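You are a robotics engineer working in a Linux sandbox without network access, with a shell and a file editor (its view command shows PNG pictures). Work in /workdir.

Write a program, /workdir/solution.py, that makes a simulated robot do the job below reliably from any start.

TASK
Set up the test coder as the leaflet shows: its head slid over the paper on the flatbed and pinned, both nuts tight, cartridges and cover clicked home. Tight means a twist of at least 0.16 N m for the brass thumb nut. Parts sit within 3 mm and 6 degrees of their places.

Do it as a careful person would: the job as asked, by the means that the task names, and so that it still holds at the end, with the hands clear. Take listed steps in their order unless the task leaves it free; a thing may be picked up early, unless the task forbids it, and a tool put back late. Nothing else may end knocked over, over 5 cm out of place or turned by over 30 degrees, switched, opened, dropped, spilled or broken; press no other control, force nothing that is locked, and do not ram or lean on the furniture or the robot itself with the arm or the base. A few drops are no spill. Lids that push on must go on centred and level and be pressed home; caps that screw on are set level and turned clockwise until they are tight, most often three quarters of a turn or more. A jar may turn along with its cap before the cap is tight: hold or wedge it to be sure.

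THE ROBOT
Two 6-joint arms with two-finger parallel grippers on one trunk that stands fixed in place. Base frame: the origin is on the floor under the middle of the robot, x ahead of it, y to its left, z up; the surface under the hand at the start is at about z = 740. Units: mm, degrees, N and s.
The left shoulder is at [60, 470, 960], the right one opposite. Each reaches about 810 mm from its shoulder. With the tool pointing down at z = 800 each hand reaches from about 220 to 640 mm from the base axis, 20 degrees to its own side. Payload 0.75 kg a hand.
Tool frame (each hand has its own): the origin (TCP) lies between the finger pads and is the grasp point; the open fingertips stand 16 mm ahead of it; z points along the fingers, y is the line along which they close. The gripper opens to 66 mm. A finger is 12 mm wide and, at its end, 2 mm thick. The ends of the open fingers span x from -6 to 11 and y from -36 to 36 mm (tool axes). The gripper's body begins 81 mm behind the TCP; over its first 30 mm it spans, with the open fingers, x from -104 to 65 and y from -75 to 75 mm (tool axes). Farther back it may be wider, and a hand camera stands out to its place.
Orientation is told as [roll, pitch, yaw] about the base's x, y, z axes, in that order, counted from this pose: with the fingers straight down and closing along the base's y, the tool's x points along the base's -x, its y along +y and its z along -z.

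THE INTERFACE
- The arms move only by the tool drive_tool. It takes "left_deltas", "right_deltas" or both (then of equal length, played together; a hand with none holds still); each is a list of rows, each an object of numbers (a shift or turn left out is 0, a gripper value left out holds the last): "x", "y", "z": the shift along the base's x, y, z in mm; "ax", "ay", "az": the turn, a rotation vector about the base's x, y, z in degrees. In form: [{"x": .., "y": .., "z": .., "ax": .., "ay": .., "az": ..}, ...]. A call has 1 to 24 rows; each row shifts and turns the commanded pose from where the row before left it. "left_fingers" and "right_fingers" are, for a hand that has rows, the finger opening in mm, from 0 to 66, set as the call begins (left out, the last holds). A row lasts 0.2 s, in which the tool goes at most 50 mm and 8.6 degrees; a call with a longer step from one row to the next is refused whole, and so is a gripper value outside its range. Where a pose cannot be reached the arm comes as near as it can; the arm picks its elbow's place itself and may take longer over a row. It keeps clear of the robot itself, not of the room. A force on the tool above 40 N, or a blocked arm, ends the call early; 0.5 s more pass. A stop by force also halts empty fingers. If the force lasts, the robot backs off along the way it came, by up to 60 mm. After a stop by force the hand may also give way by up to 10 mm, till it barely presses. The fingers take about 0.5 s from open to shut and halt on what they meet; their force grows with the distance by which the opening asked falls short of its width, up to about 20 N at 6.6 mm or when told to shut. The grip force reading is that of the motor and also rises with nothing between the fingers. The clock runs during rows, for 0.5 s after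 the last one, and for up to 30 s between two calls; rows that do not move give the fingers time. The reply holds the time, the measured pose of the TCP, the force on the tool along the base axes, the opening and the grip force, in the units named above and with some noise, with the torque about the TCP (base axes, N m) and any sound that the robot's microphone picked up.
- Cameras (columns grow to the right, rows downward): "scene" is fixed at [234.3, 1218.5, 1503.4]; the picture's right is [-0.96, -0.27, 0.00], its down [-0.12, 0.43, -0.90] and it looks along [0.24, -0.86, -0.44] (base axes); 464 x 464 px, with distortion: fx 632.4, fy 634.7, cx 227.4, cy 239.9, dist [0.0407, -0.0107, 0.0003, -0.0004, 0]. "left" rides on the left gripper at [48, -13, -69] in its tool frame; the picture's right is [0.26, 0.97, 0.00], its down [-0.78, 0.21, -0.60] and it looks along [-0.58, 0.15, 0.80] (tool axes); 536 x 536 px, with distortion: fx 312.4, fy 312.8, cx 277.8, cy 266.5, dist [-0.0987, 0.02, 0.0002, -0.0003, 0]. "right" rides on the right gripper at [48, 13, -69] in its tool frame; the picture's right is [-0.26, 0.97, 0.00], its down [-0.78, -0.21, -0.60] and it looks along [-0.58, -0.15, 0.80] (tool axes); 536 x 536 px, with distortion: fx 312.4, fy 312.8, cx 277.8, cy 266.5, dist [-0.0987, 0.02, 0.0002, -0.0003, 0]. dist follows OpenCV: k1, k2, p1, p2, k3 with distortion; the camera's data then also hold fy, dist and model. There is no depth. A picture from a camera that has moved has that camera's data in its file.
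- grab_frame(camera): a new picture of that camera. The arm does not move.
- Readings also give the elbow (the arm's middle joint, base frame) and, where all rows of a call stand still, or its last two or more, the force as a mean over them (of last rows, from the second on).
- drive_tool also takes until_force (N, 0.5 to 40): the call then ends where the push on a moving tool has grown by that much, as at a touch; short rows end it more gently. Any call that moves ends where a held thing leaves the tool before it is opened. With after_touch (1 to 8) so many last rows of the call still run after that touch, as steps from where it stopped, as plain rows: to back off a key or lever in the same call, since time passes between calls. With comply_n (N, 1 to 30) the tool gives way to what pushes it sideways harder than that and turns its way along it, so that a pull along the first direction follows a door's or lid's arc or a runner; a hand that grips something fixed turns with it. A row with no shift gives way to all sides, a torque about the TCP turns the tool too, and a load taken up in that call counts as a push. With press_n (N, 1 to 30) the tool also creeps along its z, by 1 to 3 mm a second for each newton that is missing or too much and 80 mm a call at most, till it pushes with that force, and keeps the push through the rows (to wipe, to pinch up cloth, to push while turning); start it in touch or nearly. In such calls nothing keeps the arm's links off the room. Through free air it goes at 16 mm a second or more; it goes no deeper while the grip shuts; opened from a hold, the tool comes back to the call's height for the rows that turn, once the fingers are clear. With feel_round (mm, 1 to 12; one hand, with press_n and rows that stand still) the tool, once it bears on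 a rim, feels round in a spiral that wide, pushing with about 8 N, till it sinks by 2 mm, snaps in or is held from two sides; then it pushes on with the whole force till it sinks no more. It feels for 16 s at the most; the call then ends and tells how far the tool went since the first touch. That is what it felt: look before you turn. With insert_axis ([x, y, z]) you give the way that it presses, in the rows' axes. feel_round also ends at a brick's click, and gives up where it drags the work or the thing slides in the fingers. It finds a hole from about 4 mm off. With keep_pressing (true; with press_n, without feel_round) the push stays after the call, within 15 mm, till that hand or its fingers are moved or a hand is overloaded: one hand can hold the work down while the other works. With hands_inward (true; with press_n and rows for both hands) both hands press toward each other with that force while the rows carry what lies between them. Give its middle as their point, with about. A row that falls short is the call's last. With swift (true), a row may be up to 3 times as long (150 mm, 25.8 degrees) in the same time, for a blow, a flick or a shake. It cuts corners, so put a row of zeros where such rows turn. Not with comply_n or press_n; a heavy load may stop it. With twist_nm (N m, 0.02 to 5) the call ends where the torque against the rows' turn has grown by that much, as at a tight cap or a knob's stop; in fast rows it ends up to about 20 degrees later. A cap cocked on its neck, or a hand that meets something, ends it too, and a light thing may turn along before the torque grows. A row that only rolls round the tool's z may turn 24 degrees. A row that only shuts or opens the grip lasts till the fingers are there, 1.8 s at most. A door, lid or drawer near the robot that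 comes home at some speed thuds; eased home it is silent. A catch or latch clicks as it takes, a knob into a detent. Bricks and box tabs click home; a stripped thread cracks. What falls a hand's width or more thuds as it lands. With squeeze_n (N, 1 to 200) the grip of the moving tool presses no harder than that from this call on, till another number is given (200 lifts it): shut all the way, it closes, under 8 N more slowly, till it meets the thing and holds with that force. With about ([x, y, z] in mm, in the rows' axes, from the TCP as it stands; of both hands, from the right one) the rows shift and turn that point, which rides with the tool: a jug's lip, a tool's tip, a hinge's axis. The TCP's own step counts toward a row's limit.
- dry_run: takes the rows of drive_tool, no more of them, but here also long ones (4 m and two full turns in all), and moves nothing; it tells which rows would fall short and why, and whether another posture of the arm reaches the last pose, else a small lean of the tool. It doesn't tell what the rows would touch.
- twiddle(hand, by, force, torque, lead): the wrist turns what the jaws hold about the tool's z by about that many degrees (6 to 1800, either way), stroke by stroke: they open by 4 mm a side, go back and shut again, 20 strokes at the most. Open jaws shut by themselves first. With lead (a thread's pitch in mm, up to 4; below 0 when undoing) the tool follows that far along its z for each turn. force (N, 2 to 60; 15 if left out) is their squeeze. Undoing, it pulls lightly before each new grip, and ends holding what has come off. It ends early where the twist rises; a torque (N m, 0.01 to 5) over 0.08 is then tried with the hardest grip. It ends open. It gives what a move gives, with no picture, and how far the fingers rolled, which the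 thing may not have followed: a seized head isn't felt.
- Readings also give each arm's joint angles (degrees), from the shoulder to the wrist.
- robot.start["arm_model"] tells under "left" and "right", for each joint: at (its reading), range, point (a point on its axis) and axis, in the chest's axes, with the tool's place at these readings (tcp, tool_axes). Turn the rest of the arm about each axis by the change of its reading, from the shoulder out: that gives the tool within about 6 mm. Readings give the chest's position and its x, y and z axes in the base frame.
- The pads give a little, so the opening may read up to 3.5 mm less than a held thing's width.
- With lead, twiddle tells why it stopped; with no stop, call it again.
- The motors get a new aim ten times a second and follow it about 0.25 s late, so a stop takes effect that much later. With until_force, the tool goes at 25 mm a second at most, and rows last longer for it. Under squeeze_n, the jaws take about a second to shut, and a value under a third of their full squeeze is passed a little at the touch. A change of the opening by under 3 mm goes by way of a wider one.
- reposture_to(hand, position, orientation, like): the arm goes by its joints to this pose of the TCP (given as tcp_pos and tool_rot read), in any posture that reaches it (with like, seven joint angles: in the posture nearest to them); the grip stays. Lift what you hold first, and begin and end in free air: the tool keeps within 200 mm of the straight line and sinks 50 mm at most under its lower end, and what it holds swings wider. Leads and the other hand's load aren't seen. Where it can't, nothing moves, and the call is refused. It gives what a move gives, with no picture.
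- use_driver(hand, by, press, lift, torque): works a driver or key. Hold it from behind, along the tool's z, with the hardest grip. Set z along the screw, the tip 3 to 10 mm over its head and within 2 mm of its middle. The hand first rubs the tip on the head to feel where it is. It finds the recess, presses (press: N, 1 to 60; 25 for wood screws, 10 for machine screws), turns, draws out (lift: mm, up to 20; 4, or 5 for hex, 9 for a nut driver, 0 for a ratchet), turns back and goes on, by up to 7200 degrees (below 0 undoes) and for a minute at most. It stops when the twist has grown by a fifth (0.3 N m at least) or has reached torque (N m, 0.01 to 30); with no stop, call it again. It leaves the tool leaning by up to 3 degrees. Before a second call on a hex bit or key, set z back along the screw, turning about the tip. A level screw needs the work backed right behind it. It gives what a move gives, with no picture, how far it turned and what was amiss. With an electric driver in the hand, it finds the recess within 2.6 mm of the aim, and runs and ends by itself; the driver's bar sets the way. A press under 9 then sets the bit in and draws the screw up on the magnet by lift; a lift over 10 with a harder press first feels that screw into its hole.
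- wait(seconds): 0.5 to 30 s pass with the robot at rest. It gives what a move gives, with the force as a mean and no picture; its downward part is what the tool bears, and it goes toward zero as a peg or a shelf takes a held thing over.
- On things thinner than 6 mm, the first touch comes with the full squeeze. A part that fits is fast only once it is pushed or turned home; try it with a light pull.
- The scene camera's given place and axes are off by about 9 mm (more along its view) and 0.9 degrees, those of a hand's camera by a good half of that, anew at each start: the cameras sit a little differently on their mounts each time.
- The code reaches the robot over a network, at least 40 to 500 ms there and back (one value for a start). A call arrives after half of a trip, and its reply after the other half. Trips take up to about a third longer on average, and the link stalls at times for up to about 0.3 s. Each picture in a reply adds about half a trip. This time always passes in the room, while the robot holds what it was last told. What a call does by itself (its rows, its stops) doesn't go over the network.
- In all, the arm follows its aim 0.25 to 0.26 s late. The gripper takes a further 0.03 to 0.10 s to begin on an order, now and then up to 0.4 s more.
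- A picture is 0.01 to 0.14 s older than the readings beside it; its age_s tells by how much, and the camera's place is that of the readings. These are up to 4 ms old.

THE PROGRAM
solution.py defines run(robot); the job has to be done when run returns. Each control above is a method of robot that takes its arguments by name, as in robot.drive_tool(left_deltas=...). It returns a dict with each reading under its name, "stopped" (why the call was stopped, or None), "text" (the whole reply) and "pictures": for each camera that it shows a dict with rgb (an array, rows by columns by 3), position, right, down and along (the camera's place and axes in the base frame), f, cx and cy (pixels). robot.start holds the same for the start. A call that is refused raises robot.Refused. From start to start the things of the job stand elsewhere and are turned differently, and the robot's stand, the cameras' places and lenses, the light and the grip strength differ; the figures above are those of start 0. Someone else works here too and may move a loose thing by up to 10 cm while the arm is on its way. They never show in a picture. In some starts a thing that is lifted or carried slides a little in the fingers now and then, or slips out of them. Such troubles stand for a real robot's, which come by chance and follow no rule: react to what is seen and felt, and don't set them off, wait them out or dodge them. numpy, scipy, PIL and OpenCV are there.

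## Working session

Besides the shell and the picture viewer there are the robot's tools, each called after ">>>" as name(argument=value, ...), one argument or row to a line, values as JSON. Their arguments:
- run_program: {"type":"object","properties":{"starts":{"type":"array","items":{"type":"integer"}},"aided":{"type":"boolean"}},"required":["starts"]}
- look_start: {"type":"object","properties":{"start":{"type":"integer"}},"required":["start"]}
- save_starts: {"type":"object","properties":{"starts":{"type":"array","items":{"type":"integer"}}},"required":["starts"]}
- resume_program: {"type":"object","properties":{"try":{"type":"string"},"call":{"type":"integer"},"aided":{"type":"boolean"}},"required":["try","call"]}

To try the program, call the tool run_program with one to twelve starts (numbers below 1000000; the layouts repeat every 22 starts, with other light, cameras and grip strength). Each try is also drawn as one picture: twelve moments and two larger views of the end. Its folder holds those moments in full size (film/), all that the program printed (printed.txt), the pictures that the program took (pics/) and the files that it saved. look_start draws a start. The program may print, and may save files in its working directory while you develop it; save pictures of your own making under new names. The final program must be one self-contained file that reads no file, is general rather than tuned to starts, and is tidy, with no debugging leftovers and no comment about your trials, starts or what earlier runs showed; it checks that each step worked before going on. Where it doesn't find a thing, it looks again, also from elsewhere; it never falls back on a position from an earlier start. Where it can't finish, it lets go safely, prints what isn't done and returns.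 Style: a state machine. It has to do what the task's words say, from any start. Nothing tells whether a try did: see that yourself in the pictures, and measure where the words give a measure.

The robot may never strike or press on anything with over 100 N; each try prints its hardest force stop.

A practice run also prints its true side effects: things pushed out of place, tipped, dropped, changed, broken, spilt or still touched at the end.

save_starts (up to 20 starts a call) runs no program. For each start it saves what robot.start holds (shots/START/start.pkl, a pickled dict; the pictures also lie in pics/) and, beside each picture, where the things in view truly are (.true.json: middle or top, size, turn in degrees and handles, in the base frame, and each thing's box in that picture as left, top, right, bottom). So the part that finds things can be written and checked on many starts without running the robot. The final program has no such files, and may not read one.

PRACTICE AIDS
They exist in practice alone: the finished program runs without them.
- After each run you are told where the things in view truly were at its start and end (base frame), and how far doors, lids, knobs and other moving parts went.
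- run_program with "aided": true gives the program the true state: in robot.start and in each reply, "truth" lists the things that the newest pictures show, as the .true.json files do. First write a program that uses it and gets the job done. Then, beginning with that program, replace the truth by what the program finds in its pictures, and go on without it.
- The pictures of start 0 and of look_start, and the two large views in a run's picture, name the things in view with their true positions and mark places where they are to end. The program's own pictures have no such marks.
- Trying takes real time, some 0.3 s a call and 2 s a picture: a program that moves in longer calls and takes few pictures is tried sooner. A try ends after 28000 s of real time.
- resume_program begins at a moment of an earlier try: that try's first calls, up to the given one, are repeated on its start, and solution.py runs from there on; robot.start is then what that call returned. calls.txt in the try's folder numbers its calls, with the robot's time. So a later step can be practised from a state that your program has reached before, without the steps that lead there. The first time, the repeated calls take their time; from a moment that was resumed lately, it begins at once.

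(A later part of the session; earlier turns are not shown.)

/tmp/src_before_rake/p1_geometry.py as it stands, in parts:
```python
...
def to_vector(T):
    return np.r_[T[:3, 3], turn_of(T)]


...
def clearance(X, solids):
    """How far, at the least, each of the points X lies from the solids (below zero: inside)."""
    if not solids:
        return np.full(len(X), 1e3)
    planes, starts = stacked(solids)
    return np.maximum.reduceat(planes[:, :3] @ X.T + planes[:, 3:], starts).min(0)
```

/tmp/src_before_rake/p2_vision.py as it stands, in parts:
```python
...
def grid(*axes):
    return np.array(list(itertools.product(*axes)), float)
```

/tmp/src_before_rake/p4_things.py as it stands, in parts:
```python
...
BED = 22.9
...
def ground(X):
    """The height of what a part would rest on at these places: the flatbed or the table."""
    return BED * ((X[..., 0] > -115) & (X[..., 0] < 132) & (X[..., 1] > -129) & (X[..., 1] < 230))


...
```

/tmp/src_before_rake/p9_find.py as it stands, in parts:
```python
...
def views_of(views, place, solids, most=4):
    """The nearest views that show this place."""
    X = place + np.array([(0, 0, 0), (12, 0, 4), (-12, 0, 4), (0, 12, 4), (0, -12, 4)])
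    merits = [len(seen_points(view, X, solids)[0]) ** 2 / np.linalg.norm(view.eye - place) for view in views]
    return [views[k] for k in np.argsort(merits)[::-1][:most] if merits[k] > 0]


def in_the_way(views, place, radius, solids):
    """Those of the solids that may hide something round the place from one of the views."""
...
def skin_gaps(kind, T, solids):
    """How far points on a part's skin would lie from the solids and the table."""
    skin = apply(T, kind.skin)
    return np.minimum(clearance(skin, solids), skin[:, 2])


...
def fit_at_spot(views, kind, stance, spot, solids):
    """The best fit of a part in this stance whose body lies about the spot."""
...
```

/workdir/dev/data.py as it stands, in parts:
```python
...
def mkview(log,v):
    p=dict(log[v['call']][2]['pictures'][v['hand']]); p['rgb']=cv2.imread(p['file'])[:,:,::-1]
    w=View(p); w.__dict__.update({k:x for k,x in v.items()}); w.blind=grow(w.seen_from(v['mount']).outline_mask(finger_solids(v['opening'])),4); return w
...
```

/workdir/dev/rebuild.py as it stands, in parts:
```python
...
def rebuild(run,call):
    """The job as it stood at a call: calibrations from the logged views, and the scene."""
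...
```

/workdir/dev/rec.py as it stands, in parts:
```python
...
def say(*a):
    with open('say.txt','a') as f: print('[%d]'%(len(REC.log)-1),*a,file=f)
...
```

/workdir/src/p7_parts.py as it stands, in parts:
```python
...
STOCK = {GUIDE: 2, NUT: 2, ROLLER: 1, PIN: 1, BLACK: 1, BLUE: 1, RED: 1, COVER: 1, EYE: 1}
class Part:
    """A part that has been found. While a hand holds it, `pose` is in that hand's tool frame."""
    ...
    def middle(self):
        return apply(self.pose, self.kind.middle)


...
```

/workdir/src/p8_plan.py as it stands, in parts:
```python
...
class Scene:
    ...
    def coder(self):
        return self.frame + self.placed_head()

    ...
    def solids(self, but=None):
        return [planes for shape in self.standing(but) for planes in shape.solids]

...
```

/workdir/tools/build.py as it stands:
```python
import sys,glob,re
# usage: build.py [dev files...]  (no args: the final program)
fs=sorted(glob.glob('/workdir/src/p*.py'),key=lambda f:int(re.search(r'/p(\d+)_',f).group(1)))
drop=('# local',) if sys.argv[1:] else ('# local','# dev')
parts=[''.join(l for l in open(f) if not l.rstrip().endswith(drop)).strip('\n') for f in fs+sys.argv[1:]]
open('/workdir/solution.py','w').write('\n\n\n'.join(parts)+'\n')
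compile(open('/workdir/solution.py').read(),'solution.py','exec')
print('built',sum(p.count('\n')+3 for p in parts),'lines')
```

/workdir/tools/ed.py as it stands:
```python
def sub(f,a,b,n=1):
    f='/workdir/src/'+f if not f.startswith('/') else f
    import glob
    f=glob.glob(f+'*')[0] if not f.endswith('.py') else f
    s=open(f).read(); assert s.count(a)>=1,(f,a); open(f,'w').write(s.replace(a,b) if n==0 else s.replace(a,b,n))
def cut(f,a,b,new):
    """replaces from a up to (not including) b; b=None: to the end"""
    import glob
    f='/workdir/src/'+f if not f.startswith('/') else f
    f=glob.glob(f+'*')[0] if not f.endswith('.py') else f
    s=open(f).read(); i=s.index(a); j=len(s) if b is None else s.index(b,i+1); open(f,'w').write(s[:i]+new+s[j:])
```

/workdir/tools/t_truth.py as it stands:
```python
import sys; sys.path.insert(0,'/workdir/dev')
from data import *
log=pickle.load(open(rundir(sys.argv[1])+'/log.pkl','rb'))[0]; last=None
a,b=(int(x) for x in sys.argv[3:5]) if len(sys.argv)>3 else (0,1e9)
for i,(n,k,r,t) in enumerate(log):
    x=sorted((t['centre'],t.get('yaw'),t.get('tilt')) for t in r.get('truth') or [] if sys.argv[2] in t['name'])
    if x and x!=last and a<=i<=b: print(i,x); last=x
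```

```bash
cd /workdir; echo == 183; grep -E "table" runs/029_start183/say.txt | cut -c1-700;  awk '/FETCH lock pin/{f=1} f' runs/029_start183/say.txt | grep -v -E "STATE|orient" | cut -c1-170 | head -24; echo == 113; awk '/FETCH cover/{f=1} f' runs/029_start113/say.txt | grep -v -E "STATE|orient" | cut -c1-170 | head -70
```

```text
== 183
[30] table [-161.4  368.6 -550.1  649.9] leaflet [300. 387.   0.   0.   0.  -9.] [('roller', array([  61.5, -250.2,   20. ])), ('paper guide', array([ 226. , -180.5,    8.1])), ('paper guide', array([ -49.1, -299.4,    8.1])), ('thumb nut', array([ -40.1, -175.8,    8.7])), ('photo eye', array([ -68.6, -397.3,   24.6])), ('thumb nut', array([ -90.5, -208.1,    8.7])), ('lock pin', array([199.2,  83.8,   9.9])), ('red cartridge', array([-14.5, 397.8,  30.2])), ('blue cartridge', array([ 37.8, 293.6,  30.1])), ('cover', array([139.6, 362. ,  25. ]))]
[335] FETCH lock pin left cost 22.8 12.8 rough width 8.0 lean 37 [199.2  83.8   9.9] [  7.  -18.8 -32.9   3.    3.6  11.4   0.5   0.4]
[337]    sees lock pin 0.33 0.77 28 [-0.1 -0.8  0.  -0.  -0.  -2.6]
[337] TROUBLE the lock pin is not where it was
[340]    head 0.00 0 [0.  0.1 0.  0.  0.  0. ]
[348] found [('lock pin', array([198.8,  83.6,   9.9]), np.float64(7.617982804724959e-05))]
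[348] FETCH lock pin left cost 22.9 12.9 rough width 8.0 lean 38 [198.8  83.6   9.9] [  6.6 -19.6 -33.8   1.6   2.6   7.5   0.5   0.4]
[350]    sees lock pin 0.35 0.75 51 [-0.1  0.5  0.  -0.  -0.  -0.8]
[350] TROUBLE the lock pin is not where it was
[353]    head 0.00 0 [0.  0.1 0.  0.  0.  0. ]
[361] found [('lock pin', array([199. ,  83.7,   9.9]), np.float64(0.00011109553563948802))]
[361] FETCH lock pin left cost 22.7 12.7 rough width 8.0 lean 39 [199.   83.7   9.9] [  6.5 -20.5 -33.6   0.9   3.6   9.    0.5   0.4]
[363]    sees lock pin 0.35 0.76 50 [-0.4  0.4  0.  -0.  -0.  -1. ]
[363] TROUBLE the lock pin is not where it was
[366]    head 0.00 0 [0.  0.1 0.  0.  0.  0. ]
[374] found [('lock pin', array([198.9,  83.8,   9.9]), np.float64(6.5758184952302e-05))]
[374] FETCH lock pin left cost 23.4 13.4 rough width 8.0 lean 38 [198.9  83.8   9.9] [  9.2 -18.9 -33.8   3.1   3.3  12.3   0.6   0.5]
[376]    sees lock pin 0.29 0.65 34 [ 0.4 -0.3  0.  -0.  -0.  -1.4]
[376] TROUBLE the lock pin is not where it was
[379]    head 0.00 0 [0.  0.1 0.  0.  0.  0. ]
[387] found [('lock pin', array([198.8,  83.8,   9.9]), np.float64(3.485491415582795e-05))]
[387] FETCH lock pin left cost 22.3 12.3 rough width 8.0 lean 39 [198.8  83.8   9.9] [  5.8 -20.9 -33.4   1.2   4.    8.6   0.5   0.3]
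[389]    sees lock pin 0.35 0.75 52 [-0.5 -0.1  0.  -0.  -0.  -1.5]
[389] TROUBLE the lock pin is not where it was
[392]    head 0.00 0 [0.  0.1 0.  0.  0.  0. ]
== 113
[544] FETCH cover left cost 3.4 0.1 staged width 49 lean 7 [ 31.9 459.7  25.3] 
[547]    sees cover 0.93 0.95 155 [ 0.2  0.3  0.3 -0.  -0.1  0. ]
[550]   pick miss3 [ 2.4 -0.8  1.9]  [-1.3  1.1  2.2]
[551]   pick miss4 [ 1.1 -1.4  1.3] [-3.9  3.1  0.9]
[552]   body gap 30.0
[552]   shut 48.4 of 49
[553]    held  0.88 145 [ 0.1 -0.1  1.5  0.   0.  -0.1] foot [ 0.2 -0.1  0.1]
[555] REST cost 0.4 [-62.7 155.8  22.9   0.    0.   80. ] lean 7
[559]   set down [ 2.   0.5 -0.4]
[561] FETCH cover right cost 0.2 0.1 direct width 49 lean 0 [-60.7 156.3  48. ] 
[566]    sees cover 0.05 0.06 185 [-5.5  2.9  0.  -0.   0.  -8.1]
[566] TROUBLE the cover is not where it was
[587]    tumbled [-35.7 161.3  31.9] None
[587]    tumbled [-10.7 171.3  54.9] ('0.53 0.53 481', array([-10.3, 133.2,  29. , -20.4, -16.9, -98.2]))
[587]    tumbled [  4.3 171.3  31.9] None
[587]    tumbled [24.3 81.3 54.9] None
[613]    tumbled [139.3  56.8  32. ] None
[613]    tumbled [ 119.3 -473.2   46. ] None
[613]    tumbled [ 209.3 -473.2   46. ] None
[613]    tumbled [ 234.3 -493.2   46. ] None
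[639]    tumbled [144.3  61.8  46. ] ('0.51 0.54 105', array([146.6,  96.1,  40.9,  20.7, -78.3,  12. ]))
[639]    tumbled [ 254.3 -493.2   46. ] None
[639]    tumbled [24.3 71.8 68.9] None
[639]    tumbled [134.3 -38.2  20. ] None
[639] TROUBLE the cover is not to be found
[666]    tumbled [139.3  56.8  46. ] None
[666]    tumbled [-15.7 171.8  54.9] ('0.33 0.33 428', array([-10. , 215.2,  57.3,  86.7, -85.2,  55.7]))
[666]    tumbled [149.3  36.8   9. ] None
[666]    tumbled [ 234.3 -493.2   46. ] None
[682] found [('cover', array([146.8,  86.2,  25.1]), np.float64(0.9999999955320114))]
[682] FETCH cover right cost 28.7 12.7 rough width 49.0 lean 7 [146.8  86.2  25.1] [ 2.4  5.9 -4.1 -6.5  4.  19.9 -0.2  0.2]
[685]    sees cover 0.24 0.27 153 [  -3.4    6.6   -0.     0.     0.  -179.9]
[685] TROUBLE the cover is not where it was
[712]    tumbled [131.8  61.2  54.9] None
[712]    tumbled [  6.8 161.2  31.9] None
[712]    tumbled [141.8  46.2  20. ] None
[712]    tumbled [151.8  26.2   9. ] None
[738]    tumbled [139.3  56.8  32. ] None
[738]    tumbled [ 209.3 -473.2   46. ] None
[738]    tumbled [-15.7 171.8  54.9] None
[738]    tumbled [ 129.3 -473.2   46. ] None
[760] found [('cover', array([114.8,  51.5,  38.4]), np.float64(-0.00012697085708141846))]
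[760] TROUBLE the cover cannot be taken where it seems to lie
```

```bash
cd /workdir; cat src/p9_*.py; sed -n '/^def fit_part/,$p' src/p7_*.py | head -5; grep -n "def fit_part\|def likeness\|def right_way_round" src/*.py; cat tools/t_look.py tools/t_target.py | head -50
```

```text
from p8_plan import *  # local
# ---------------------------------------------------------------------------------------------
# Finding loose parts: colour tells where to look, and the edges tell what lies there.
# ---------------------------------------------------------------------------------------------

# For each colour, as seen against the table's: the hue, how far it may stray, the least strength.
HUES = {"green": (158, 32, 0.2), "red": (-5, 22, 0.3), "orange": (47, 18, 0.28), "yellow": (86, 24, 0.22),
        "blue": (243, 25, 0.36)}
CELL = 5.0
RESTING, TUMBLED = (8, 8, 0.5, 0.4, 0.4, 15), (8, 8, 8, 12, 12, 12)


def ramp(x):
    return np.clip(x + 0.5, 0, 1)


def colour_match(view, pixels, colour):
    """How much the pixels look like this colour, from 0 to 1."""
    tones = np.log(view.sample(view.tones, pixels[None])[0]) - view.table_tone
    a, b = tones[:, 0] - tones[:, 1], tones[:, 1] - tones[:, 2]
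    if colour == "dark":
        unlike_table = np.maximum(ramp((-0.05 - b) / 0.05), ramp((-0.6 - tones.mean(1)) / 0.2))
        return unlike_table * ramp((0.33 - np.hypot(a, b)) / 0.1)
    if colour == "black":
        return ramp((-0.5 - tones.mean(1)) / 0.6) * ramp((0.33 - np.hypot(a, b)) / 0.1)
    if colour == "table":
        return ramp((0.06 - np.hypot(a, b)) / 0.03) * ramp((tones.mean(1) + 0.5) / 0.1)
    hue, stray, least = HUES[colour]
    off = np.abs((np.arctan2(b, a) / RAD - hue + 180) % 360 - 180)
    return ramp((np.hypot(a, b) - least) / 0.12) * ramp((stray - off) / 8)


def seen_points(view, X, solids):
    """The indices and pixels of those points that the view shows."""
    pixels = view.project(X)
    index = np.flatnonzero(view.shows(pixels))
    index = index[~hidden(view.eye, X[index], solids)]
    return index, pixels[index]


def table_tone(views, X, solids):
    """The colour that the views mostly show at the points X."""
    pixels = [(view, seen_points(view, X, solids)[1]) for view in views]
    return np.log(np.median(np.vstack([view.sample(view.tones, p[None])[0] for view, p in pixels if len(p)]), 0))


def colour_map(views, colour, solids, X):
    """How much of the colour the views show at the points X, and how well these are seen."""
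    count, total = np.zeros(len(X)), np.zeros(len(X))
    for view in views:
        index, pixels = seen_points(view, X, solids)
        if len(index):
            weight = (300 / np.linalg.norm(X[index] - view.eye, axis=1)) ** 2
            count[index] += weight
            total[index] += weight * colour_match(view, pixels, colour)
    return total / np.maximum(count, 1e-6), count


def table_extent(views, scene, area):
    """The spans in x and y of the table's top, within the area."""
    xs, ys = (np.arange(low, high, CELL) for low, high in area)
    bare, _ = colour_map(views, "table", scene.coder().solids + scene.solids(), grid(xs, ys, [1]))
    bare = cv2.morphologyEx((bare > 0.5).astype(np.uint8).reshape(len(xs), -1), cv2.MORPH_OPEN, np.ones((5, 5)))
    _, labels, stats, _ = cv2.connectedComponentsWithStats(bare)
    large = np.flatnonzero(stats[1:, cv2.CC_STAT_AREA] > 0.3 * stats[1:, cv2.CC_STAT_AREA].max(initial=1)) + 1
    rows, columns = np.nonzero(np.isin(labels, large))
    return np.array([np.percentile(xs[rows], (0.2, 99.8)), np.percentile(ys[columns], (0.2, 99.8))]) if len(rows) else area


def colour_spots(views, colour, solids, area, heights, size):
    """The places in the area, at these heights over the ground, where most views show a spot of the colour."""
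    xs, ys = (np.arange(low, high, CELL) for low, high in area)
    cells = grid(xs, ys, [0])
    on_coder = grow(((ground(cells) > 0) | on_rack(cells)).reshape(len(xs), -1), 1)
    found, spots = [], []
    for height in heights:
        X = cells + np.outer(ground(cells) + height, EZ)
        amount, count = (each.reshape(on_coder.shape) for each in colour_map(views, colour, solids, X))
        seen = 1.0 * (count > 0) * (~on_coder if colour == "dark" else 1)
        inner, outer = (cv2.GaussianBlur(amount ** 2 * seen, (0, 0), s) / (cv2.GaussianBlur(seen, (0, 0), s) + 0.1)
                        for s in (size / CELL, 3 * size / CELL))
        peaks = (inner - 0.7 * outer) * seen
        tops = np.flatnonzero((peaks == cv2.dilate(peaks, np.ones((7, 7)))) & (peaks > 0.03))
        found += [(peaks.flat[k], X[k]) for k in tops]
    for _, X in sorted(found, key=lambda spot: -spot[0]):
        if all(np.linalg.norm((X - other)[:2]) > 11 for other in spots):
            spots.append(X)
    return spots


def views_of(views, place, solids, most=4):
    """The nearest views that show this place."""
    X = place + np.array([(0, 0, 0), (12, 0, 4), (-12, 0, 4), (0, 12, 4), (0, -12, 4)])
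    merits = [len(seen_points(view, X, solids)[0]) ** 2 / np.linalg.norm(view.eye - place) for view in views]
    return [views[k] for k in np.argsort(merits)[::-1][:most] if merits[k] > 0]


def in_the_way(views, place, radius, solids):
    """Those of the solids that may hide something round the place from one of the views."""
    if not solids:
        return []
    X = np.vstack([np.linspace(place, view.eye, int(np.linalg.norm(place - view.eye) / 15) + 2) for view in views])
    planes, starts = stacked(solids)
    gaps = np.maximum.reduceat(planes[:, :3] @ X.T + planes[:, 3:], starts).min(1)
    return [solid for solid, gap in zip(solids, gaps) if gap < radius + 8]


def cover_of(views, points, colour, solids):
    """How much of these points has the colour, in each view that shows enough of them."""
    seen = [(view, seen_points(view, points, solids)[1]) for view in views]
    return [np.minimum(1, 1.3 * colour_match(view, pixels, colour)).mean()
            for view, pixels in seen if len(pixels) > 0.4 * len(points)]


def likeness(views, kind, fit, solids):
    """How much the views look as if the fitted part were there, from 0 to 1."""
    coloured = max(cover_of(views, apply(fit.pose, kind.insides[0]), kind.colour, solids), default=0)
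    bare = np.mean([np.mean(cover_of(views, apply(fit.pose, points), "table", solids) or 0) for points in kind.insides])
    return fit.share * min(1, 0.5 + coloured / 0.6) * (1 - 0.5 * bare) * fit.expected / (fit.expected + 3)


def fit_part(views, kind, T, solids, reaches=(6, 4, 3, 2), spread=RESTING):
    fit = fit_shape(views, kind.shape, T, spread, reaches, pose(apply(T, kind.middle)), solids)
    fit.likeness = likeness(views, kind, fit, solids)
    return fit


def skin_gaps(kind, T, solids):
    """How far points on a part's skin would lie from the solids and the table."""
    skin = apply(T, kind.skin)
    return np.minimum(clearance(skin, solids), skin[:, 2])


def right_way_round(views, kind, fit, solids):
    """The fit, or that of the part's double if the views bear that out better."""
    def merit(each):
        whites = []
        for view in views if kind.lettering is not None else ():
            _, pixels = seen_points(view, apply(each.pose, kind.lettering), solids + kind.shape.at(each.pose).solids)
            whites += list(np.log(view.sample(view.tones, pixels[None])[0].min(1))) if len(pixels) else []
        buried = (skin_gaps(kind, each.pose, solids) < -3).sum()
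        return each.evidence + 4 * each.pose[2, 2] - 3 * buried + 100 * np.mean(whites or 0)

    if kind.double is None or kind.lettering is not None and fit.pose[2, 2] > 0.9:
        return fit
    double, sight = fit.pose @ kind.double, apply(fit.pose, kind.middle) - views[0].eye
    drop = apply(fit.pose, kind.points)[:, 2].min() - apply(double, kind.points)[:, 2].min()
    return max(fit, fit_part(views, kind, shifted(double, sight * drop / min(sight[2], -1)), solids), key=merit)


def fit_seated(views, seat, place, solids):
    """The fit of a part that is in its seat or stuck on its way in, and how much too high it stands."""
    kind, frame = seat.kind, pose(apply(place, seat.kind.middle))
    fits = [fit_shape(views, kind.shape, raised(place, h), (0.7, 0.7, 3, 2, 2, 1), (5, 3, 2), raised(frame, h), solids)
            for h in np.arange(0, seat.lead + 4, 4)]
    fit = likeliest(fits)
    fit = fit if fit.evidence > fits[0].evidence + 0.1 * fits[0].expected else fits[0]
    return fit, (apply(fit.pose, kind.points) - apply(place, kind.points))[:, 2].max()


def best_guesses(view, kind, poses, solids, count=1, blur=1.3):
    """The poses, each shifted sideways to where it meets the most edges in the view; best first."""
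    scale = np.linalg.norm(poses[0][:3, 3] - view.eye) / view.focal[0]
    reach, guesses = 0.5 * kind.radius + 2, []
    moves = grid(*[np.arange(-reach, reach, 1.4 * blur * scale)] * 2, [0], [0], [0], [0])
    for T in poses:
        trace = Trace(view, kind.shape.at(T), solids)
        if (trace.weight > 0.2).sum() > 8:
            for move, merit in zip(*best_moves(trace, np.eye(4), moves, count, int(1.5 * reach / scale), blur)):
                guesses.append((merit / np.sqrt(trace.weight.sum()), shifted(T, move[:3])))
    return [T for _, T in sorted(guesses, key=lambda guess: -guess[0])]


def fit_at_spot(views, kind, stance, spot, solids):
    """The best fit of a part in this stance whose body lies about the spot."""
    view, body = views[0], apply(stance, kind.insides[0].mean(0))
    centre = view.on_level(view.project(spot), ground(spot) + body[2])[0] if len(views) == 1 else spot
    upright = abs(stance[2, 2]) > 0.9
    span = 1 if kind.is_round and upright else 180 if kind in (GUIDE, NUT, ROLLER) or len(kind.twins) == 2 and upright else 360
    poses = [on_table(*centre[:2], heading, ground(spot)) @ shifted(stance, -body * (1, 1, 0)) for heading in range(0, span, 12)]
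    guesses = best_guesses(view, kind, poses, solids, 1 if span > 1 else 3)
    unlike = [T for T in guesses if np.linalg.norm(difference(T, guesses[0])[3:]) > span / 3]
    fits = [fit_part(views, kind, T, solids) for T in guesses[:2 if unlike else 3] + unlike[:2]]
    return right_way_round(views, kind, max(fits, key=lambda fit: fit.likeness), solids) if fits else None


def fit_tumbled(views, kind, spot, solids):
    """The best fit of a part whose body lies about the spot, turned in any way."""
    turns = Rotation.random(300 if kind.is_round or kind is ROLLER else 1200, random_state=0).as_matrix()
    poses = [pose(spot - R @ kind.insides[0].mean(0), R) for R in turns]
    guesses = best_guesses(views[0], kind, poses, solids, blur=2.5)
    fits = [fit_part(views, kind, T, solids, (12, 9, 6, 4), TUMBLED) for T in guesses[:30]]
    fits = [fit_part(views, kind, fit.pose, solids, spread=TUMBLED) for fit in sorted(fits, key=lambda fit: -fit.likeness)[:6]]
    fits = [fit for fit in fits if fit.expected > 40 and -3 < np.percentile(skin_gaps(kind, fit.pose, solids), 5) < 4]
    return right_way_round(views, kind, max(fits, key=lambda fit: fit.likeness), solids) if fits else None


def find_parts(views, scene, area, witnesses=1, least=0.62):
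    """Adds to the scene those of the missing parts that so many of the views show at rest within the area."""
    def missing(colour):
        return [kind for kind in STOCK if kind.colour == colour and sum(part.kind is kind for part in scene.parts) < STOCK[kind]]

    def is_taken(place):
        return clearance(place[None], scene.solids())[0] < 3

    def accept(fit, kind):
        is_free = not is_taken(apply(fit.pose, kind.middle)) and (skin_gaps(kind, fit.pose, coder) < -3).mean() < 0.15
        if is_free and kind in missing(kind.colour):
            scene.parts.append(Part(kind, fit.pose))
            scene.parts[-1].fit = fit  # dev

    coder = scene.coder().solids
    for colour in filter(missing, KEYS):
        heights = (9, 34) if colour in ("yellow", "red", "blue") else (9,)
        spots = colour_spots(views, colour, coder + scene.solids(), area, heights, 8 if colour == "dark" else 6)
        doubtful = []
        for stances in (slice(0, 1), slice(1, None)):
            for spot in spots[:10 if stances.start == 0 else 4]:
                near = views_of(views, spot, coder + scene.solids()) if missing(colour) and not is_taken(spot) else []
                if len(near) >= witnesses:
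                    solids = in_the_way(near, spot, 70, coder + scene.solids())
                    fits = [(fit_at_spot(near, kind, stance, spot, solids), kind)
                            for kind in missing(colour) for stance in kind.stances[stances]]
                    fit, kind = max(fits, key=lambda each: each[0].likeness if each[0] else 0, default=(None, None))
                    if fit and fit.likeness > 0.76:
                        accept(fit, kind)
                    elif fit and fit.likeness > least:
                        doubtful.append((fit, kind))
        for fit, kind in sorted(doubtful, key=lambda each: -each[0].likeness):
            accept(fit, kind)


def find_tumbled(views, scene, kind, area):
    """Adds to the scene a part that has fallen onto the coder, or leans on something."""
    everything, fits = scene.coder().solids + scene.solids(), []
    known = sum(scene.standing(), scene.placed_head())
    views = [view.seen_from(view.pose) for view in views]
    for view in views:
        view.blind = view.blind | grow(view.outline_mask(known), 2)
    for spot in colour_spots(views, "black" if kind.colour == "dark" else kind.colour, everything, area,
                             (9, 20, 32, 46), max(6, kind.radius / 5))[:4]:
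        near = views_of(views, spot, everything)
        if len(near) > 1:
            fits.append(fit_tumbled(near, kind, spot, in_the_way(near, spot, 70, everything)))
            fit = fits[-1]; say('   tumbled', spot, fit and ('%.2f %.2f %.0f' % (fit.likeness, fit.share, fit.expected), to_vector(fit.pose)))  # dev
    fit = max(filter(None, fits), key=lambda fit: fit.likeness, default=None)
    if fit and fit.likeness > 0.6:
        scene.parts.append(Part(kind, rolled_level(fit.pose) if kind is ROLLER else fit.pose))


def rolled_level(T):
    """A roller's pose, turned about its axle so that the axis of its grip is level."""
    axle = T @ pose(ROLLER.middle)
    return axle @ spin(np.arctan2(T[2, 0], T[2, 2]) / RAD, EY) @ pose(-ROLLER.middle)


def find_lodged(views, scene, seat):
    """Adds to the scene a missing part that has fallen into its seat, or part of the way in."""
    if sum(part.kind is seat.kind for part in scene.parts) < STOCK[seat.kind] and scene.part_in(seat) is None:
        fit, _ = fit_seated(views, seat, scene.place_of(seat), scene.coder().solids + scene.solids())
        if fit.share > 0.62 and fit.expected > 30:
            scene.parts.append(Part(seat.kind, fit.pose))
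            scene.parts[-1].is_lodged = True
src/p9_find.py:115:def likeness(views, kind, fit, solids):
src/p9_find.py:122:def fit_part(views, kind, T, solids, reaches=(6, 4, 3, 2), spread=RESTING):
src/p9_find.py:134:def right_way_round(views, kind, fit, solids):
# crops round a point (coder frame) or the target, in the views at these calls
import sys; sys.path.insert(0,'/workdir/dev')
from data import *
log,notes,vs=load(sys.argv[1]); X=np.array(eval(sys.argv[2]),float); mm=float(sys.argv[3]); calls=[int(a) for a in sys.argv[4:]]; ims=[]
for v in vs:
    if v['call'] in calls:
        w=mkview(log,v); im=crop(w,X,mm,330); cv2.putText(im,str(v['call']),(3,14),0,.5,(255,255,0)); ims.append(im)
sheet(ims,4,'/workdir/view/a.png')
# overlays of the fitted target in the close looks: run:call ...
import sys; sys.path.insert(0,'/workdir/dev')
from data import *
K={k.name:k for k in STOCK}; ims=[]
for a in sys.argv[1:]:
    run,c=a.split(':'); log,notes,vs=load(run); v=[v for v in vs if v['call']==int(c)][0]; w=mkview(log,v); k=K[v['target'][0]]; T=v['target'][1]
    im=crop(w,apply(T,k.middle),k.radius+8,330,k.shape.at(T)); cv2.putText(im,a[-12:],(3,14),0,.5,(255,255,0)); ims.append(im)
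sheet(ims,4,'/workdir/view/a.png')
```

```bash
cd /workdir; cat src/p7_*.py; cat src/p6_*.py
```

```text
from p6_sight import *  # local
# ---------------------------------------------------------------------------------------------
# The loose parts. A part's frame has its origin under its middle and z up, as it ends.
# ---------------------------------------------------------------------------------------------

KEYS = {"green": (-0.65, 0.75, -0.1), "yellow": (0.45, 0.35, -0.8), "orange": (0.75, -0.05, -0.7),
        "red": (0.8, -0.4, -0.4), "blue": (-0.6, -0.2, 0.8), "dark": (0, 0, 0)}


class Grasp:
    """A tool pose in a part's frame, with the part's width between the fingers."""

    def __init__(self, T, width, cost=0.0, is_rough=False):
        self.pose, self.width, self.cost, self.is_rough = T, width, cost, is_rough


def grasps_round(point, axis, width, cost=0.0, pinch=PINCH):
    """The grasps that pinch at the point along the axis, from every side."""
    grasps = []
    for lean, y in itertools.product(np.arange(-180, 180, 7.5), (axis, -axis)):
        z = turn(lean * axis) @ (EY if axis is EZ else -EZ)
        R = np.c_[np.cross(y, z), y, z]
        grasps.append(Grasp(pose(point - R @ pinch, R), width, cost))
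    return grasps


class Kind:
    """What is known of a sort of part.

    `grips` lists places to pinch it: the point, the closing axis, the width there and a cost;
    a place that costs more than 3 only serves for a rough grasp.
    `twins` are the turns about its axis that leave it the same, `stances` the ways it can rest,
    and `double` is a turn after which it looks much the same, save for white `lettering` at some points.
    """

    def __init__(self, name, colour, shape, grips, twins, stances, double=None, lettering=None):
        self.name, self.colour, self.shape, self.double, self.lettering = name, colour, shape, double, lettering
        self.grips = [(*grip, 0.0)[:4] for grip in grips]
        self.grasps = [grasp for grip in self.grips if grip[3] <= 3 for grasp in grasps_round(*grip)]
        self.twins = np.array(twins)
        self.is_round = len(twins) > 2
        self.level_grip = 0.14 if self.is_round else 0.7
        self.points = np.vstack(shape.corners)
        self.middle = (self.points.min(0) + self.points.max(0)) / 2
        self.height = self.points[:, 2].max()
        self.radius = np.linalg.norm(self.points - self.middle, axis=1).max()
        self.insides = [c.mean(0) + 0.7 * ((c[:, None] + c).reshape(-1, 3)[::1 + len(c) // 4] / 2 - c.mean(0))
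                        for c in shape.corners[:2]]
        self.skin = shape.edges[::max(1, len(shape.edges) // 60), Shape.PLACE]
        self.stances = [self.resting(turn(stance)) for stance in stances]

    def resting(self, R):
        middle = R @ self.middle
        return pose((-middle[0], -middle[1], -(self.points @ R.T)[:, 2].min()), R)


ROUND = [spin(a) for a in range(0, 360, 15)]
EITHER_WAY = [spin(0), spin(180)]


def guide_kind():
    s = Shape(2.0).box(-27.9, 27.9, -10.9, 10.9, 0, 16, key=KEYS["green"])
    s.hole(-16, 0, 3.4, 16).hole(16, 0, 3.4, 16)
    grips = [((0, 0, 9.5), EY, 22), ((0, 0, 12.5), EY, 22, 1.5), ((0, 0, 9.5), EX, 56, 1.5), ((0, 0, 8), EZ, 16, 1)]
    grips += [((x, 0, 11), EY, 22, 2.5) for x in (-18, 18)]
    return Kind("paper guide", "green", s, grips, EITHER_WAY, [(0, 0, 0), (90, 0, 0)])


def nut_kind():
    s = Shape(1.5).cylinder(0, 0, 13, 6, 17.3).cylinder(0, 0, 8, 0, 6, weight=0.3, crease=0.25, foot=2, head=0)
    s.hole(0, 0, 3.1, 17.3).hole(0, 0, 3.9, 0, frame=spin(180, EX))
    grips = [((0, 0, z), EY, 26, cost, PINCH * EZ) for z, cost in ((12, 0), (14, 1.5), (9, 2), (7, 3))]
    boss_up = pose((0, 0, 23.3)) @ spin(180, EX)
    return Kind("thumb nut", "yellow", s, grips, ROUND, [(0, 0, 0), (180, 0, 0), (90, 0, 0)], boss_up)


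def roller_kind():
    axle = shifted(ALONG_Y, (0, 0, 11))
    s = Shape(2.0).cylinder(0, 0, 11, -49, 49, frame=axle)
    s.cylinder(0, 0, 4, 49, 60.5, frame=axle, foot=0).cylinder(0, 0, 4, -60.5, -49, frame=axle, head=0)
    return Kind("roller", "dark", s, [((0, 0, 10), EX, 22), ((0, 47, 10), EX, 22, 3)], EITHER_WAY, [(0, 0, 0)])


def pin_kind():
    s = Shape(1.5).cylinder(0, 0, 9.9, 28, 48, key=KEYS["orange"], head=0.6).cylinder(0, 0, 4, 5, 28, foot=0.5, head=0)
    s.cylinder(0, 0, 2.3, 0, 5, weight=0.5, head=0).cylinder(0, 0, 8, 48, 50, key=KEYS["orange"], weight=0.6, foot=0)
    grips = [((0, 0, 38.5), EY, 20), ((0, 0, 44), EY, 20, 2), ((0, 0, 16), EY, 8, 3.1), ((0, 0, 9), EY, 8, 4)]
    end_for_end = pose((0, 0, 77)) @ spin(180, EX)
    return Kind("lock pin", "orange", s, grips, ROUND, [(0, 90, 0), (180, 0, 0)], end_for_end)


def eye_kind():
    s = Shape(1.5).cylinder(0, 0, 11.9, 24, 47, key=KEYS["yellow"]).cylinder(0, 0, 9, 0, 24, head=0, foot=0.3)
    s.cylinder(0, 0, 5, 47, 49, weight=0.5, foot=0.5)
    grips = [((0, 0, 36), EY, 24), ((0, 0, 41), EY, 24, 1)]
    end_for_end = pose((0, 0, 71)) @ spin(180, EX)
    return Kind("photo eye", "yellow", s, grips, ROUND, [(0, 0, 0), (0, 90, 0), (180, 0, 0)], end_for_end)


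def cartridge_kind(name, colour):
    s = Shape(2.0).box(-19.8, 19.8, -9.9, 9.9, 0, 60, key=KEYS[colour])
    for side in EITHER_WAY:
        s.patch(rectangle(-16.2, 16.2, 16.7, 44.9), 9.9, BRIGHT, frame=side @ ALONG_Y)
    grips = [((0, 0, z), axis, width, cost) for z, cost in ((46, 0), (54, 1.5)) for axis, width in ((EX, 40), (EY, 20))]
    grips += [((side * x, 0, z), EY, 20, cost) for side in (1, -1) for x, z, cost in ((12, 53, 3), (17, 56, 6))]
    return Kind(name + " cartridge", colour, s, grips, EITHER_WAY, [(0, 0, 0), (90, 0, 0), (0, 90, 0)],
                pose((0, 0, 60)) @ spin(180, EY), grid(np.arange(-12, 13, 2), (-10, 10), (48.5, 50, 51.5)))


def cover_kind():
    profile = [(-24.4, 0), (24.4, 0), (24.4, 50.2), (-5.7, 50.2), (-24.4, 33.5)]
    s = Shape(2.0).prism(profile, -38.4, 38.4, frame=ALONG_Y)
    s.patch(rectangle(-34.4, 34.4, 21.5, 27.2), 24.4, BRIGHT, 1.5, frame=FACING_ROBOT)
    grips = [((0, 0, 22), EX, 49), ((0, 0, 28), EX, 49, 0.7)] + [((0, y, 27), EX, 49, 3) for y in (-24, 24)]
    return Kind("cover", "dark", s, grips, [spin(0)],
                [(0, 0, 0), (0, 90, 0), (0, -90, 0), (90, 0, 0), (-90, 0, 0), (180, 0, 0)], spin(180))


GUIDE, NUT, ROLLER, PIN, EYE, COVER = guide_kind(), nut_kind(), roller_kind(), pin_kind(), eye_kind(), cover_kind()
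BLACK, BLUE, RED = cartridge_kind("black", "dark"), cartridge_kind("blue", "blue"), cartridge_kind("red", "red")
STOCK = {GUIDE: 2, NUT: 2, ROLLER: 1, PIN: 1, BLACK: 1, BLUE: 1, RED: 1, COVER: 1, EYE: 1}


class Part:
    """A part that has been found. While a hand holds it, `pose` is in that hand's tool frame."""

    def __init__(self, kind, T):
        self.kind, self.pose = kind, T
        self.holder = None
        self.seat = None
        self.is_lodged = False
        self.needs_turning = kind is NUT

    @property
    def shape(self):
        return self.kind.shape.at(self.pose)

    @property
    def middle(self):
        return apply(self.pose, self.kind.middle)


class Seat:
    """Where a part of some kind is to end, and how far above that it first meets the coder."""

    def __init__(self, kind, place, lead, side=""):
        self.kind, self.pose, self.lead = kind, pose(place), lead
        self.name = side + kind.name
        self.is_on_head = place[0] > 0
        self.clicks = kind in (BLACK, BLUE, RED, COVER)


SIDES = ((STUD_Y, "left "), (-STUD_Y, "right "))
SEATS = (*(Seat(GUIDE, ((STUD_X + DOWEL_X) / 2, y, BED), STUD_TOP - BED, side) for y, side in SIDES),
         *(Seat(NUT, (STUD_X, y, BED + 16), STUD_TOP - BED - 16, side) for y, side in SIDES),
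         Seat(ROLLER, (FORK_X, 0, BED), FORK_END_TOP - BED - 7),
         Seat(PIN, (RAIL_X, 0, CARRIAGE_TOP - 28), 28),
         *(Seat(kind, (HOLDER_X, y, BAY_FLOOR), HOLDER_TOP - BAY_FLOOR)
           for kind, y in ((BLACK, BAY_PITCH), (BLUE, 0), (RED, -BAY_PITCH))),
         Seat(COVER, (HOLDER_X, 0, HOLDER_TOP), BAY_FLOOR + 60 - HOLDER_TOP),
         Seat(EYE, (HOLDER_X, RING_Y, RING_TOP - 22), 22))
ROLLER_IN_RACK = pose((61.5, RACK_Y, 9))
from p5_arm import *  # local
# ---------------------------------------------------------------------------------------------
# Finding the coder and the leaflet.
# ---------------------------------------------------------------------------------------------

TABLE_HEIGHT = 740.0


def grow(mask, pixels):
    return cv2.dilate(mask.astype(np.uint8), np.ones((2 * pixels + 1,) * 2, np.uint8)) > 0


def on_table(x, y, heading, z=0.0):
    return pose((x, y, z), turn((0, 0, heading)))


def placed(points, placings):
    """The points for each placing, a row of x, y and heading."""
    return points @ np.swapaxes(about(2, placings[:, 2]), 1, 2) + np.c_[placings[:, :2], 0 * placings[:, 2]][:, None]


def flatbed_guesses(view, count=5):
    """Likely poses of the coder in the robot's base frame: white paper on a grey bed on a warm table."""
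    along = np.linspace(-95, 75, 7)
    round_bed = np.r_[grid(along, (-150, 250), [0]), grid([-135], np.linspace(-100, 200, 8), [0])]
    groups = ((grid(along, (-32, 0, 32), [BED]), (0.7, 0)), (grid(along, (-105, -72, 72, 105), [BED]), (-0.7, -0.5)),
              (grid(along[:4], (140, 175, 205), [BED]), (-0.3, -0.5)), (round_bed, (0.2, 1)))
    tones = cv2.GaussianBlur(np.log(view.tones), (0, 0), 2)
    traits = np.dstack([tones.mean(2) / 0.3, (tones[:, :, 0] - tones[:, :, 2]) / 0.07])
    traits = np.clip(traits - np.percentile(traits[~view.blind], (25, 75), 0).mean(0), -1, 1) * ~view.blind[:, :, None]
    traits = cv2.copyMakeBorder(cv2.GaussianBlur(traits, (0, 0), 3)[1:-1, 1:-1], 1, 1, 1, 1, cv2.BORDER_CONSTANT)
    placings = grid(np.arange(250, 700, 14), np.arange(-450, 450, 12), np.arange(-30, 31, 7.5))
    merit = sum(view.sample(traits, view.project(placed(points + TABLE_HEIGHT * EZ, placings))).mean(1) @ signs
                for points, signs in groups)
    chosen = []
    for k in np.argsort(-merit)[:800]:
        if len(chosen) < count and all(np.linalg.norm((placings[k] - other) * (1, 1, 3)) > 40 for other in chosen):
            chosen.append(placings[k])
    return [on_table(*placing, TABLE_HEIGHT) for placing in chosen]


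def fit_coder(view, coder, guess, others=(), search=False):
    """The pose at which the view shows the coder, given how far off the view's own pose may be."""
    frame = pose(view.eye)
    if not search:
        return fit_shape([view], coder, guess, (8, 8, 8, 2, 2, 2), (8, 5, 3, 2), frame, others)
    trace = Trace(view, coder.at(guess), others)
    if len(trace.index) < 100:
        return Fit(guess, np.eye(6), 0.0, 0.0)
    angles = np.arange(-6, 6.1, 0.6)
    moves, _ = best_moves(trace, frame, grid([0], [0], [0], angles, angles, angles), 4, reach=50)
    fits = [fit_shape([view], coder, frame @ from_vector(move) @ inverse(frame) @ guess, (40, 40, 25, 5, 5, 5),
                      (14, 12, 9, 6, 4, 3, 2), frame, others, guess) for move in moves]
    return max(fits, key=lambda fit: fit.share)


# How dark the leaflet's print is, in squares of 30 mm.
LEAFLET_PRINT = np.array([[int(c) for c in row] for row in (
    "22133200000000", "13111120012211", "46534322322532", "11211211210011", "11110012211001",
    "24411003732561", "01112223333431", "11101441014320", "23414784029860", "34411341127650")], float).ravel()
LEAFLET_SLOPE = np.array([0.5, 0, 0.866])
LEAFLET = Shape().hull([(x, y, z) for y in (-212, 212) for x, z in ((-2, 0), (151, 267), (195, 0), (160, 267))])


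def find_leaflet(views, coder):
    """The leaflet's pose, from how well its print matches the views, and that match (up to 1)."""
    squares = grid(np.arange(285, 14, -30), np.arange(195, -196, -30))
    points = np.outer(squares[:, 0], LEAFLET_SLOPE) + np.outer(squares[:, 1], EY)
    images = []
    for view in views:
        free = np.pad(~(view.blind | grow(view.outline_mask(coder), 2))[1:-1, 1:-1], 1).astype(np.float32)
        grey = cv2.GaussianBlur(np.log(view.tones).mean(2) * free, (0, 0), 6)
        images.append(np.dstack([grey / np.maximum(cv2.GaussianBlur(free, (0, 0), 6), 1e-3), free]))

    def best_of(placings):
        merit, seen = np.zeros(len(placings)), np.zeros(len(placings))
        for view, image in zip(views, images):
            samples = view.sample(image, view.project(placed(points, placings)))
            w = samples[..., 1] > 0.9
            n = w.sum(1) + 1e-6
            a, b = (w * (v - ((w * v).sum(1) / n)[:, None]) for v in (-samples[..., 0], LEAFLET_PRINT))
            merit += n * (a * b).sum(1) / np.sqrt(((a * a).sum(1) + 0.002 * n) * (b * b).sum(1) + 1e-9)
            seen += n
        k = np.argmax(merit / np.sqrt(seen))
        return placings[k], merit[k] / max(seen[k], 40)

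    rough, _ = best_of(grid(np.arange(140, 440, 14), np.arange(-300, 560, 12), np.arange(-30, 31, 7.5)))
    fine, match = best_of(rough + grid(np.arange(-15, 16, 3), np.arange(-12, 13, 3), np.arange(-7.5, 8, 1.5)))
    return on_table(*fine), match
```

```bash
cd /workdir/tools; timeout 300 python3 t_target.py 029_start183:337 029_start183:350 029_start117:323 029_start117:386 029_start95:332 029_start95:343 029_start161:284 029_start161:297; cp ../view/a.png ../view/b.png; timeout 200 python3 t_look.py 029_start113 "(-10,134,45)" 90 566 570 572 574 576 578 580 582 584 586 587 571 573 575 577 579 581 583 585; timeout 100 python3 t_truth.py 029_start113 cover 540 600 | head -5
```

```text
540 [([432.0, 259.0, 765.0], -137.0, 0)]
552 [([432.0, 258.0, 765.0], -137.0, 0)]
554 [([433.0, 258.0, 810.0], -137.0, 0)]
556 [([335.0, -44.0, 819.0], 170.0, 0)]
558 [([339.0, -44.0, 792.0], 170.0, 1)]
```

View /workdir/view/b.png

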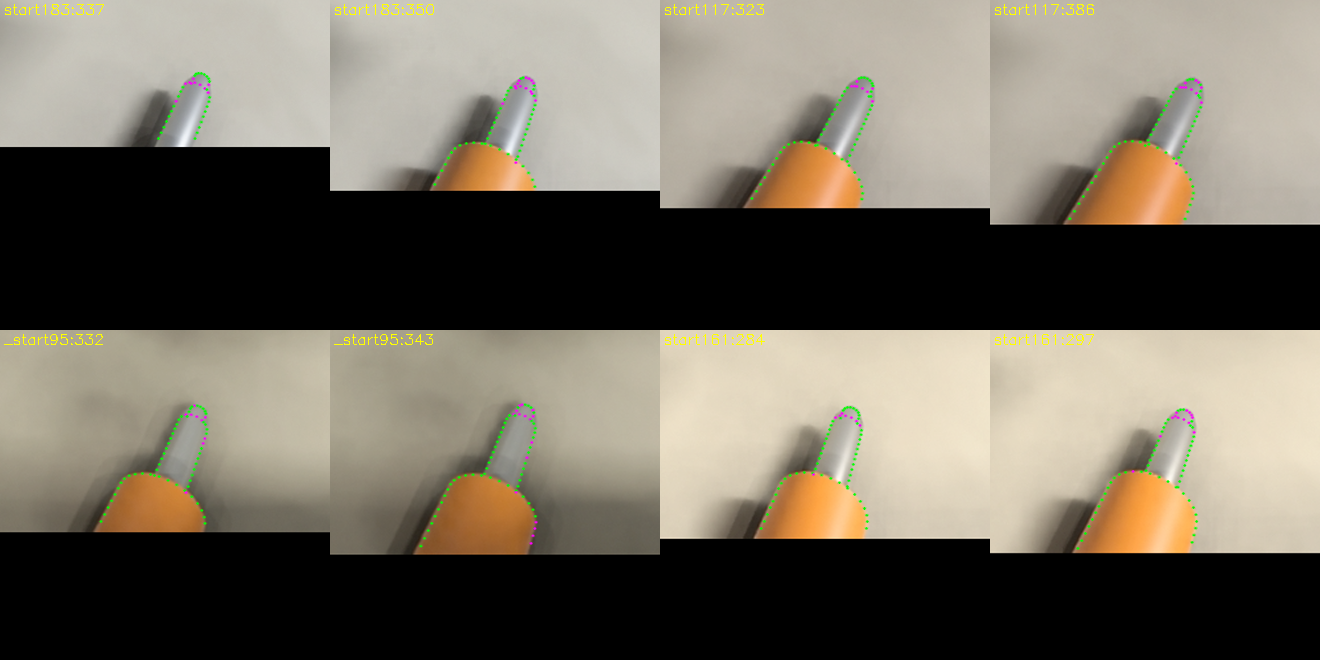

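View /workdir/view/a.png

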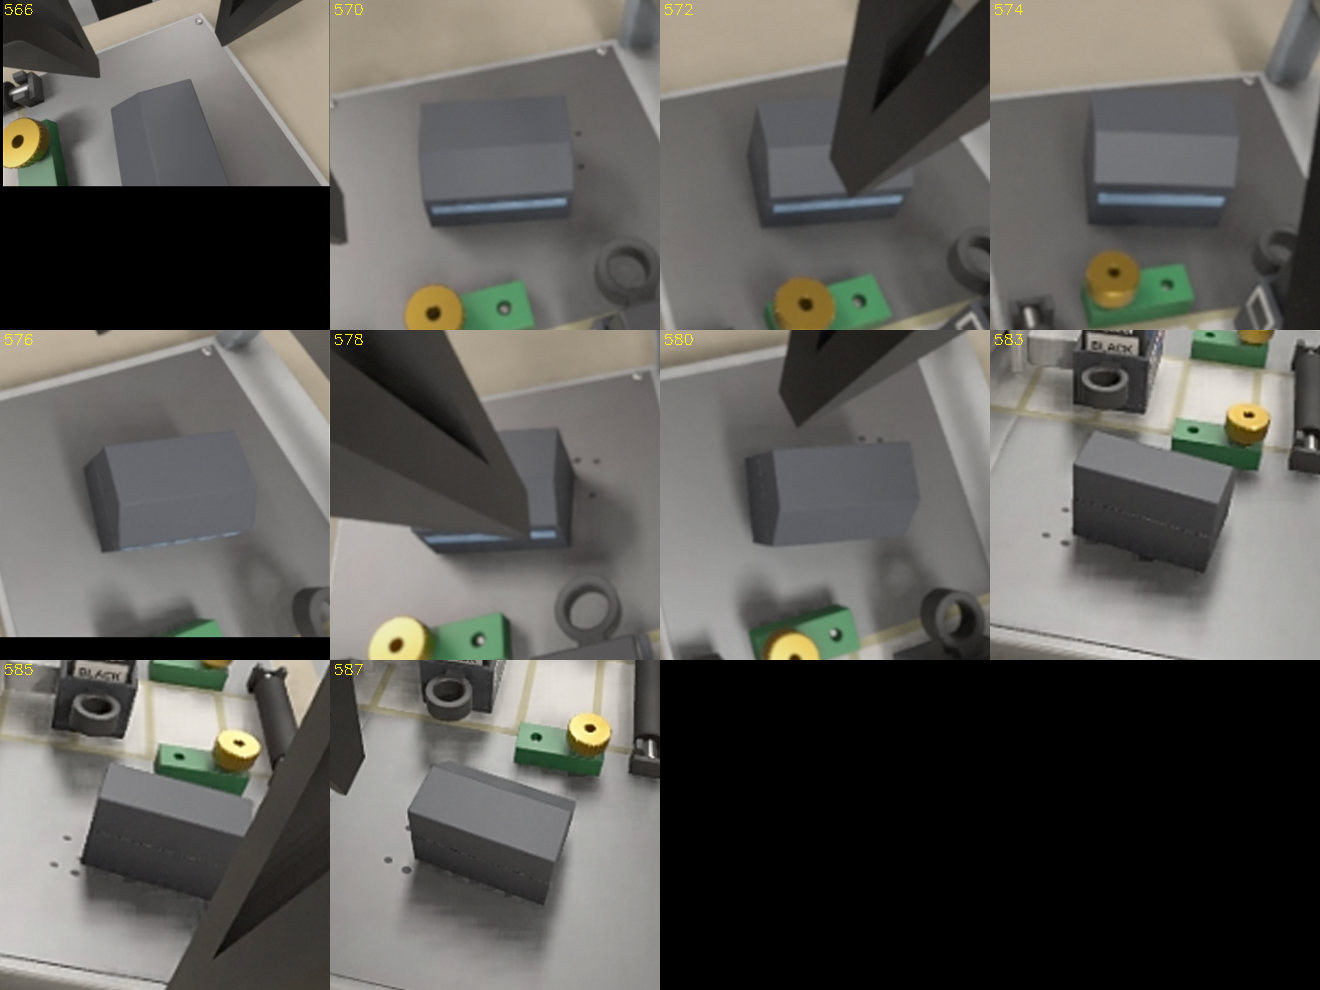

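```bash
cd /workdir; PYTHONPATH=tools python3 - <<'EOF'
from ed import *
sub('p9_', '''def find_tumbled(''', '''def find_on_bed(views, scene, kind, area):
    """Adds to the scene a dark part that rests on the flatbed, where only its edges give it away."""
    everything = scene.coder().solids + scene.solids()
    spots = grid(*(np.arange(low, high + 1, 0.7 * kind.radius) for low, high in area), [BED + 9])
    spots = spots[(ground(spots) > 0) & (clearance(spots, everything) > 5)] if kind.colour == "dark" else []
    for stance in kind.stances[:2]:
        fits = []
        for spot in spots:
            near = views_of(views, spot, everything)
            fits += [fit_at_spot(near, kind, stance, spot, in_the_way(near, spot, 70, everything))] if len(near) > 1 else []
        fits = [fit for fit in fits if fit and fit.expected > 80 and np.percentile(skin_gaps(kind, fit.pose, everything), 5) > -3]
        fit = max(fits, key=lambda fit: fit.likeness, default=None)
        say('   on bed', len(spots), fit and ('%.2f %.2f %.0f' % (fit.likeness, fit.share, fit.expected), to_vector(fit.pose)))  # dev
        if fit and fit.likeness > 0.65:
            scene.parts.append(Part(kind, fit.pose))
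            return


def find_tumbled(''')
EOF
python3 tools/build.py dev/rec.py; cat > tools/t_bed.py <<'EOF'
# run kind from to [x y]: find_on_bed on the logged views, with that kind taken out of the scene
import sys,time; sys.path.insert(0,'/workdir/dev')
from rebuild import *
import data
for a in sys.argv[1:]:
    run,name,c0,c1,*xy=a.split(':'); job,log,vs,M=rebuild(run,int(c1)); sc=job.scene
    kind=[k for k in STOCK if name in k.name][0]; sc.parts=[p for p in sc.parts if p.kind is not kind]
    views=[mkview(log,v) for v in vs if int(c0)<=v['call']<=int(c1)]
    area=np.array(xy,float)[:,None]+(-140,140) if xy else sc.table
    g=find_on_bed.__globals__; g['say']=lambda *a:print('   ',*a)
    t=time.time(); n=len(sc.parts); find_on_bed(views,sc,kind,area)
    print(a,len(views),'views %.0f s'%(time.time()-t),[p.middle.round(1) for p in sc.parts[n:]])
EOF
cd tools; timeout 560 python3 t_bed.py 029_start113:cover:570:587:-60:156 029_start113:cover:570:574:-60:156 029_start113:cover:589:613 028_start114:roller:322:340:-80:134 029_start113:cover:1:30 029_start113:black:1:30 029_start113:black:570:587 029_start95:roller:1:30
```

```text
built 2823 lines
       on bed 24 ('0.79 0.79 665', array([ -9.5, 134.1,  22.4,   0.1,  -0.2,  80.1]))
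029_start113:cover:570:587:-60:156 9 views 18 s [array([ -9.5, 134. ,  47.5])]
       on bed 24 ('0.77 0.78 601', array([ -9.5, 133.6,  22.8,   0.1,  -0.1,  80. ]))
029_start113:cover:570:574:-60:156 3 views 15 s [array([ -9.5, 133.5,  47.9])]
       on bed 56 ('0.76 0.76 529', array([ -9.6, 134.1,  22.7,   0.1,  -0. ,  80.2]))
029_start113:cover:589:613 12 views 32 s [array([ -9.6, 134. ,  47.8])]
       on bed 22 ('0.64 0.65 445', array([-43.5, 134.8,  22.6,  -0. ,  -0. ,  17.9]))
028_start114:roller:322:340:-80:134 9 views 9 s []
       on bed 59 ('0.52 0.53 275', array([118.6, -88.9,  22.8,  -0.1,   0. , 179.7]))
       on bed 59 ('0.52 0.57 126', array([ 94.1,  81.7,  47.3, 127.2,  -0.1, 127.2]))
029_start113:cover:1:30 14 views 87 s []
       on bed 120 ('0.49 0.49 223', array([ 19.5, 202.8,  22.9,   0. ,  -0. ,  90.6]))
       on bed 120 ('0.52 0.54 95', array([110.5, 146.2,  32.8,  70.3, -67.7, -67.7]))
029_start113:black:1:30 14 views 101 s []
       on bed 110 ('0.50 0.55 314', array([ -2.8, -13.1,  22.8,   0.1,   0.1,  89.9]))
       on bed 110 ('0.50 0.57 137', array([111.2,  43.4,  32.9,  90. ,   0.2,   0.2]))
029_start113:black:570:587 9 views 105 s []
       on bed 43 ('0.49 0.50 88', array([106.2, 150.5,  22.9,  -0. ,   0. ,  -0.6]))
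029_start95:roller:1:30 14 views 20 s []
```

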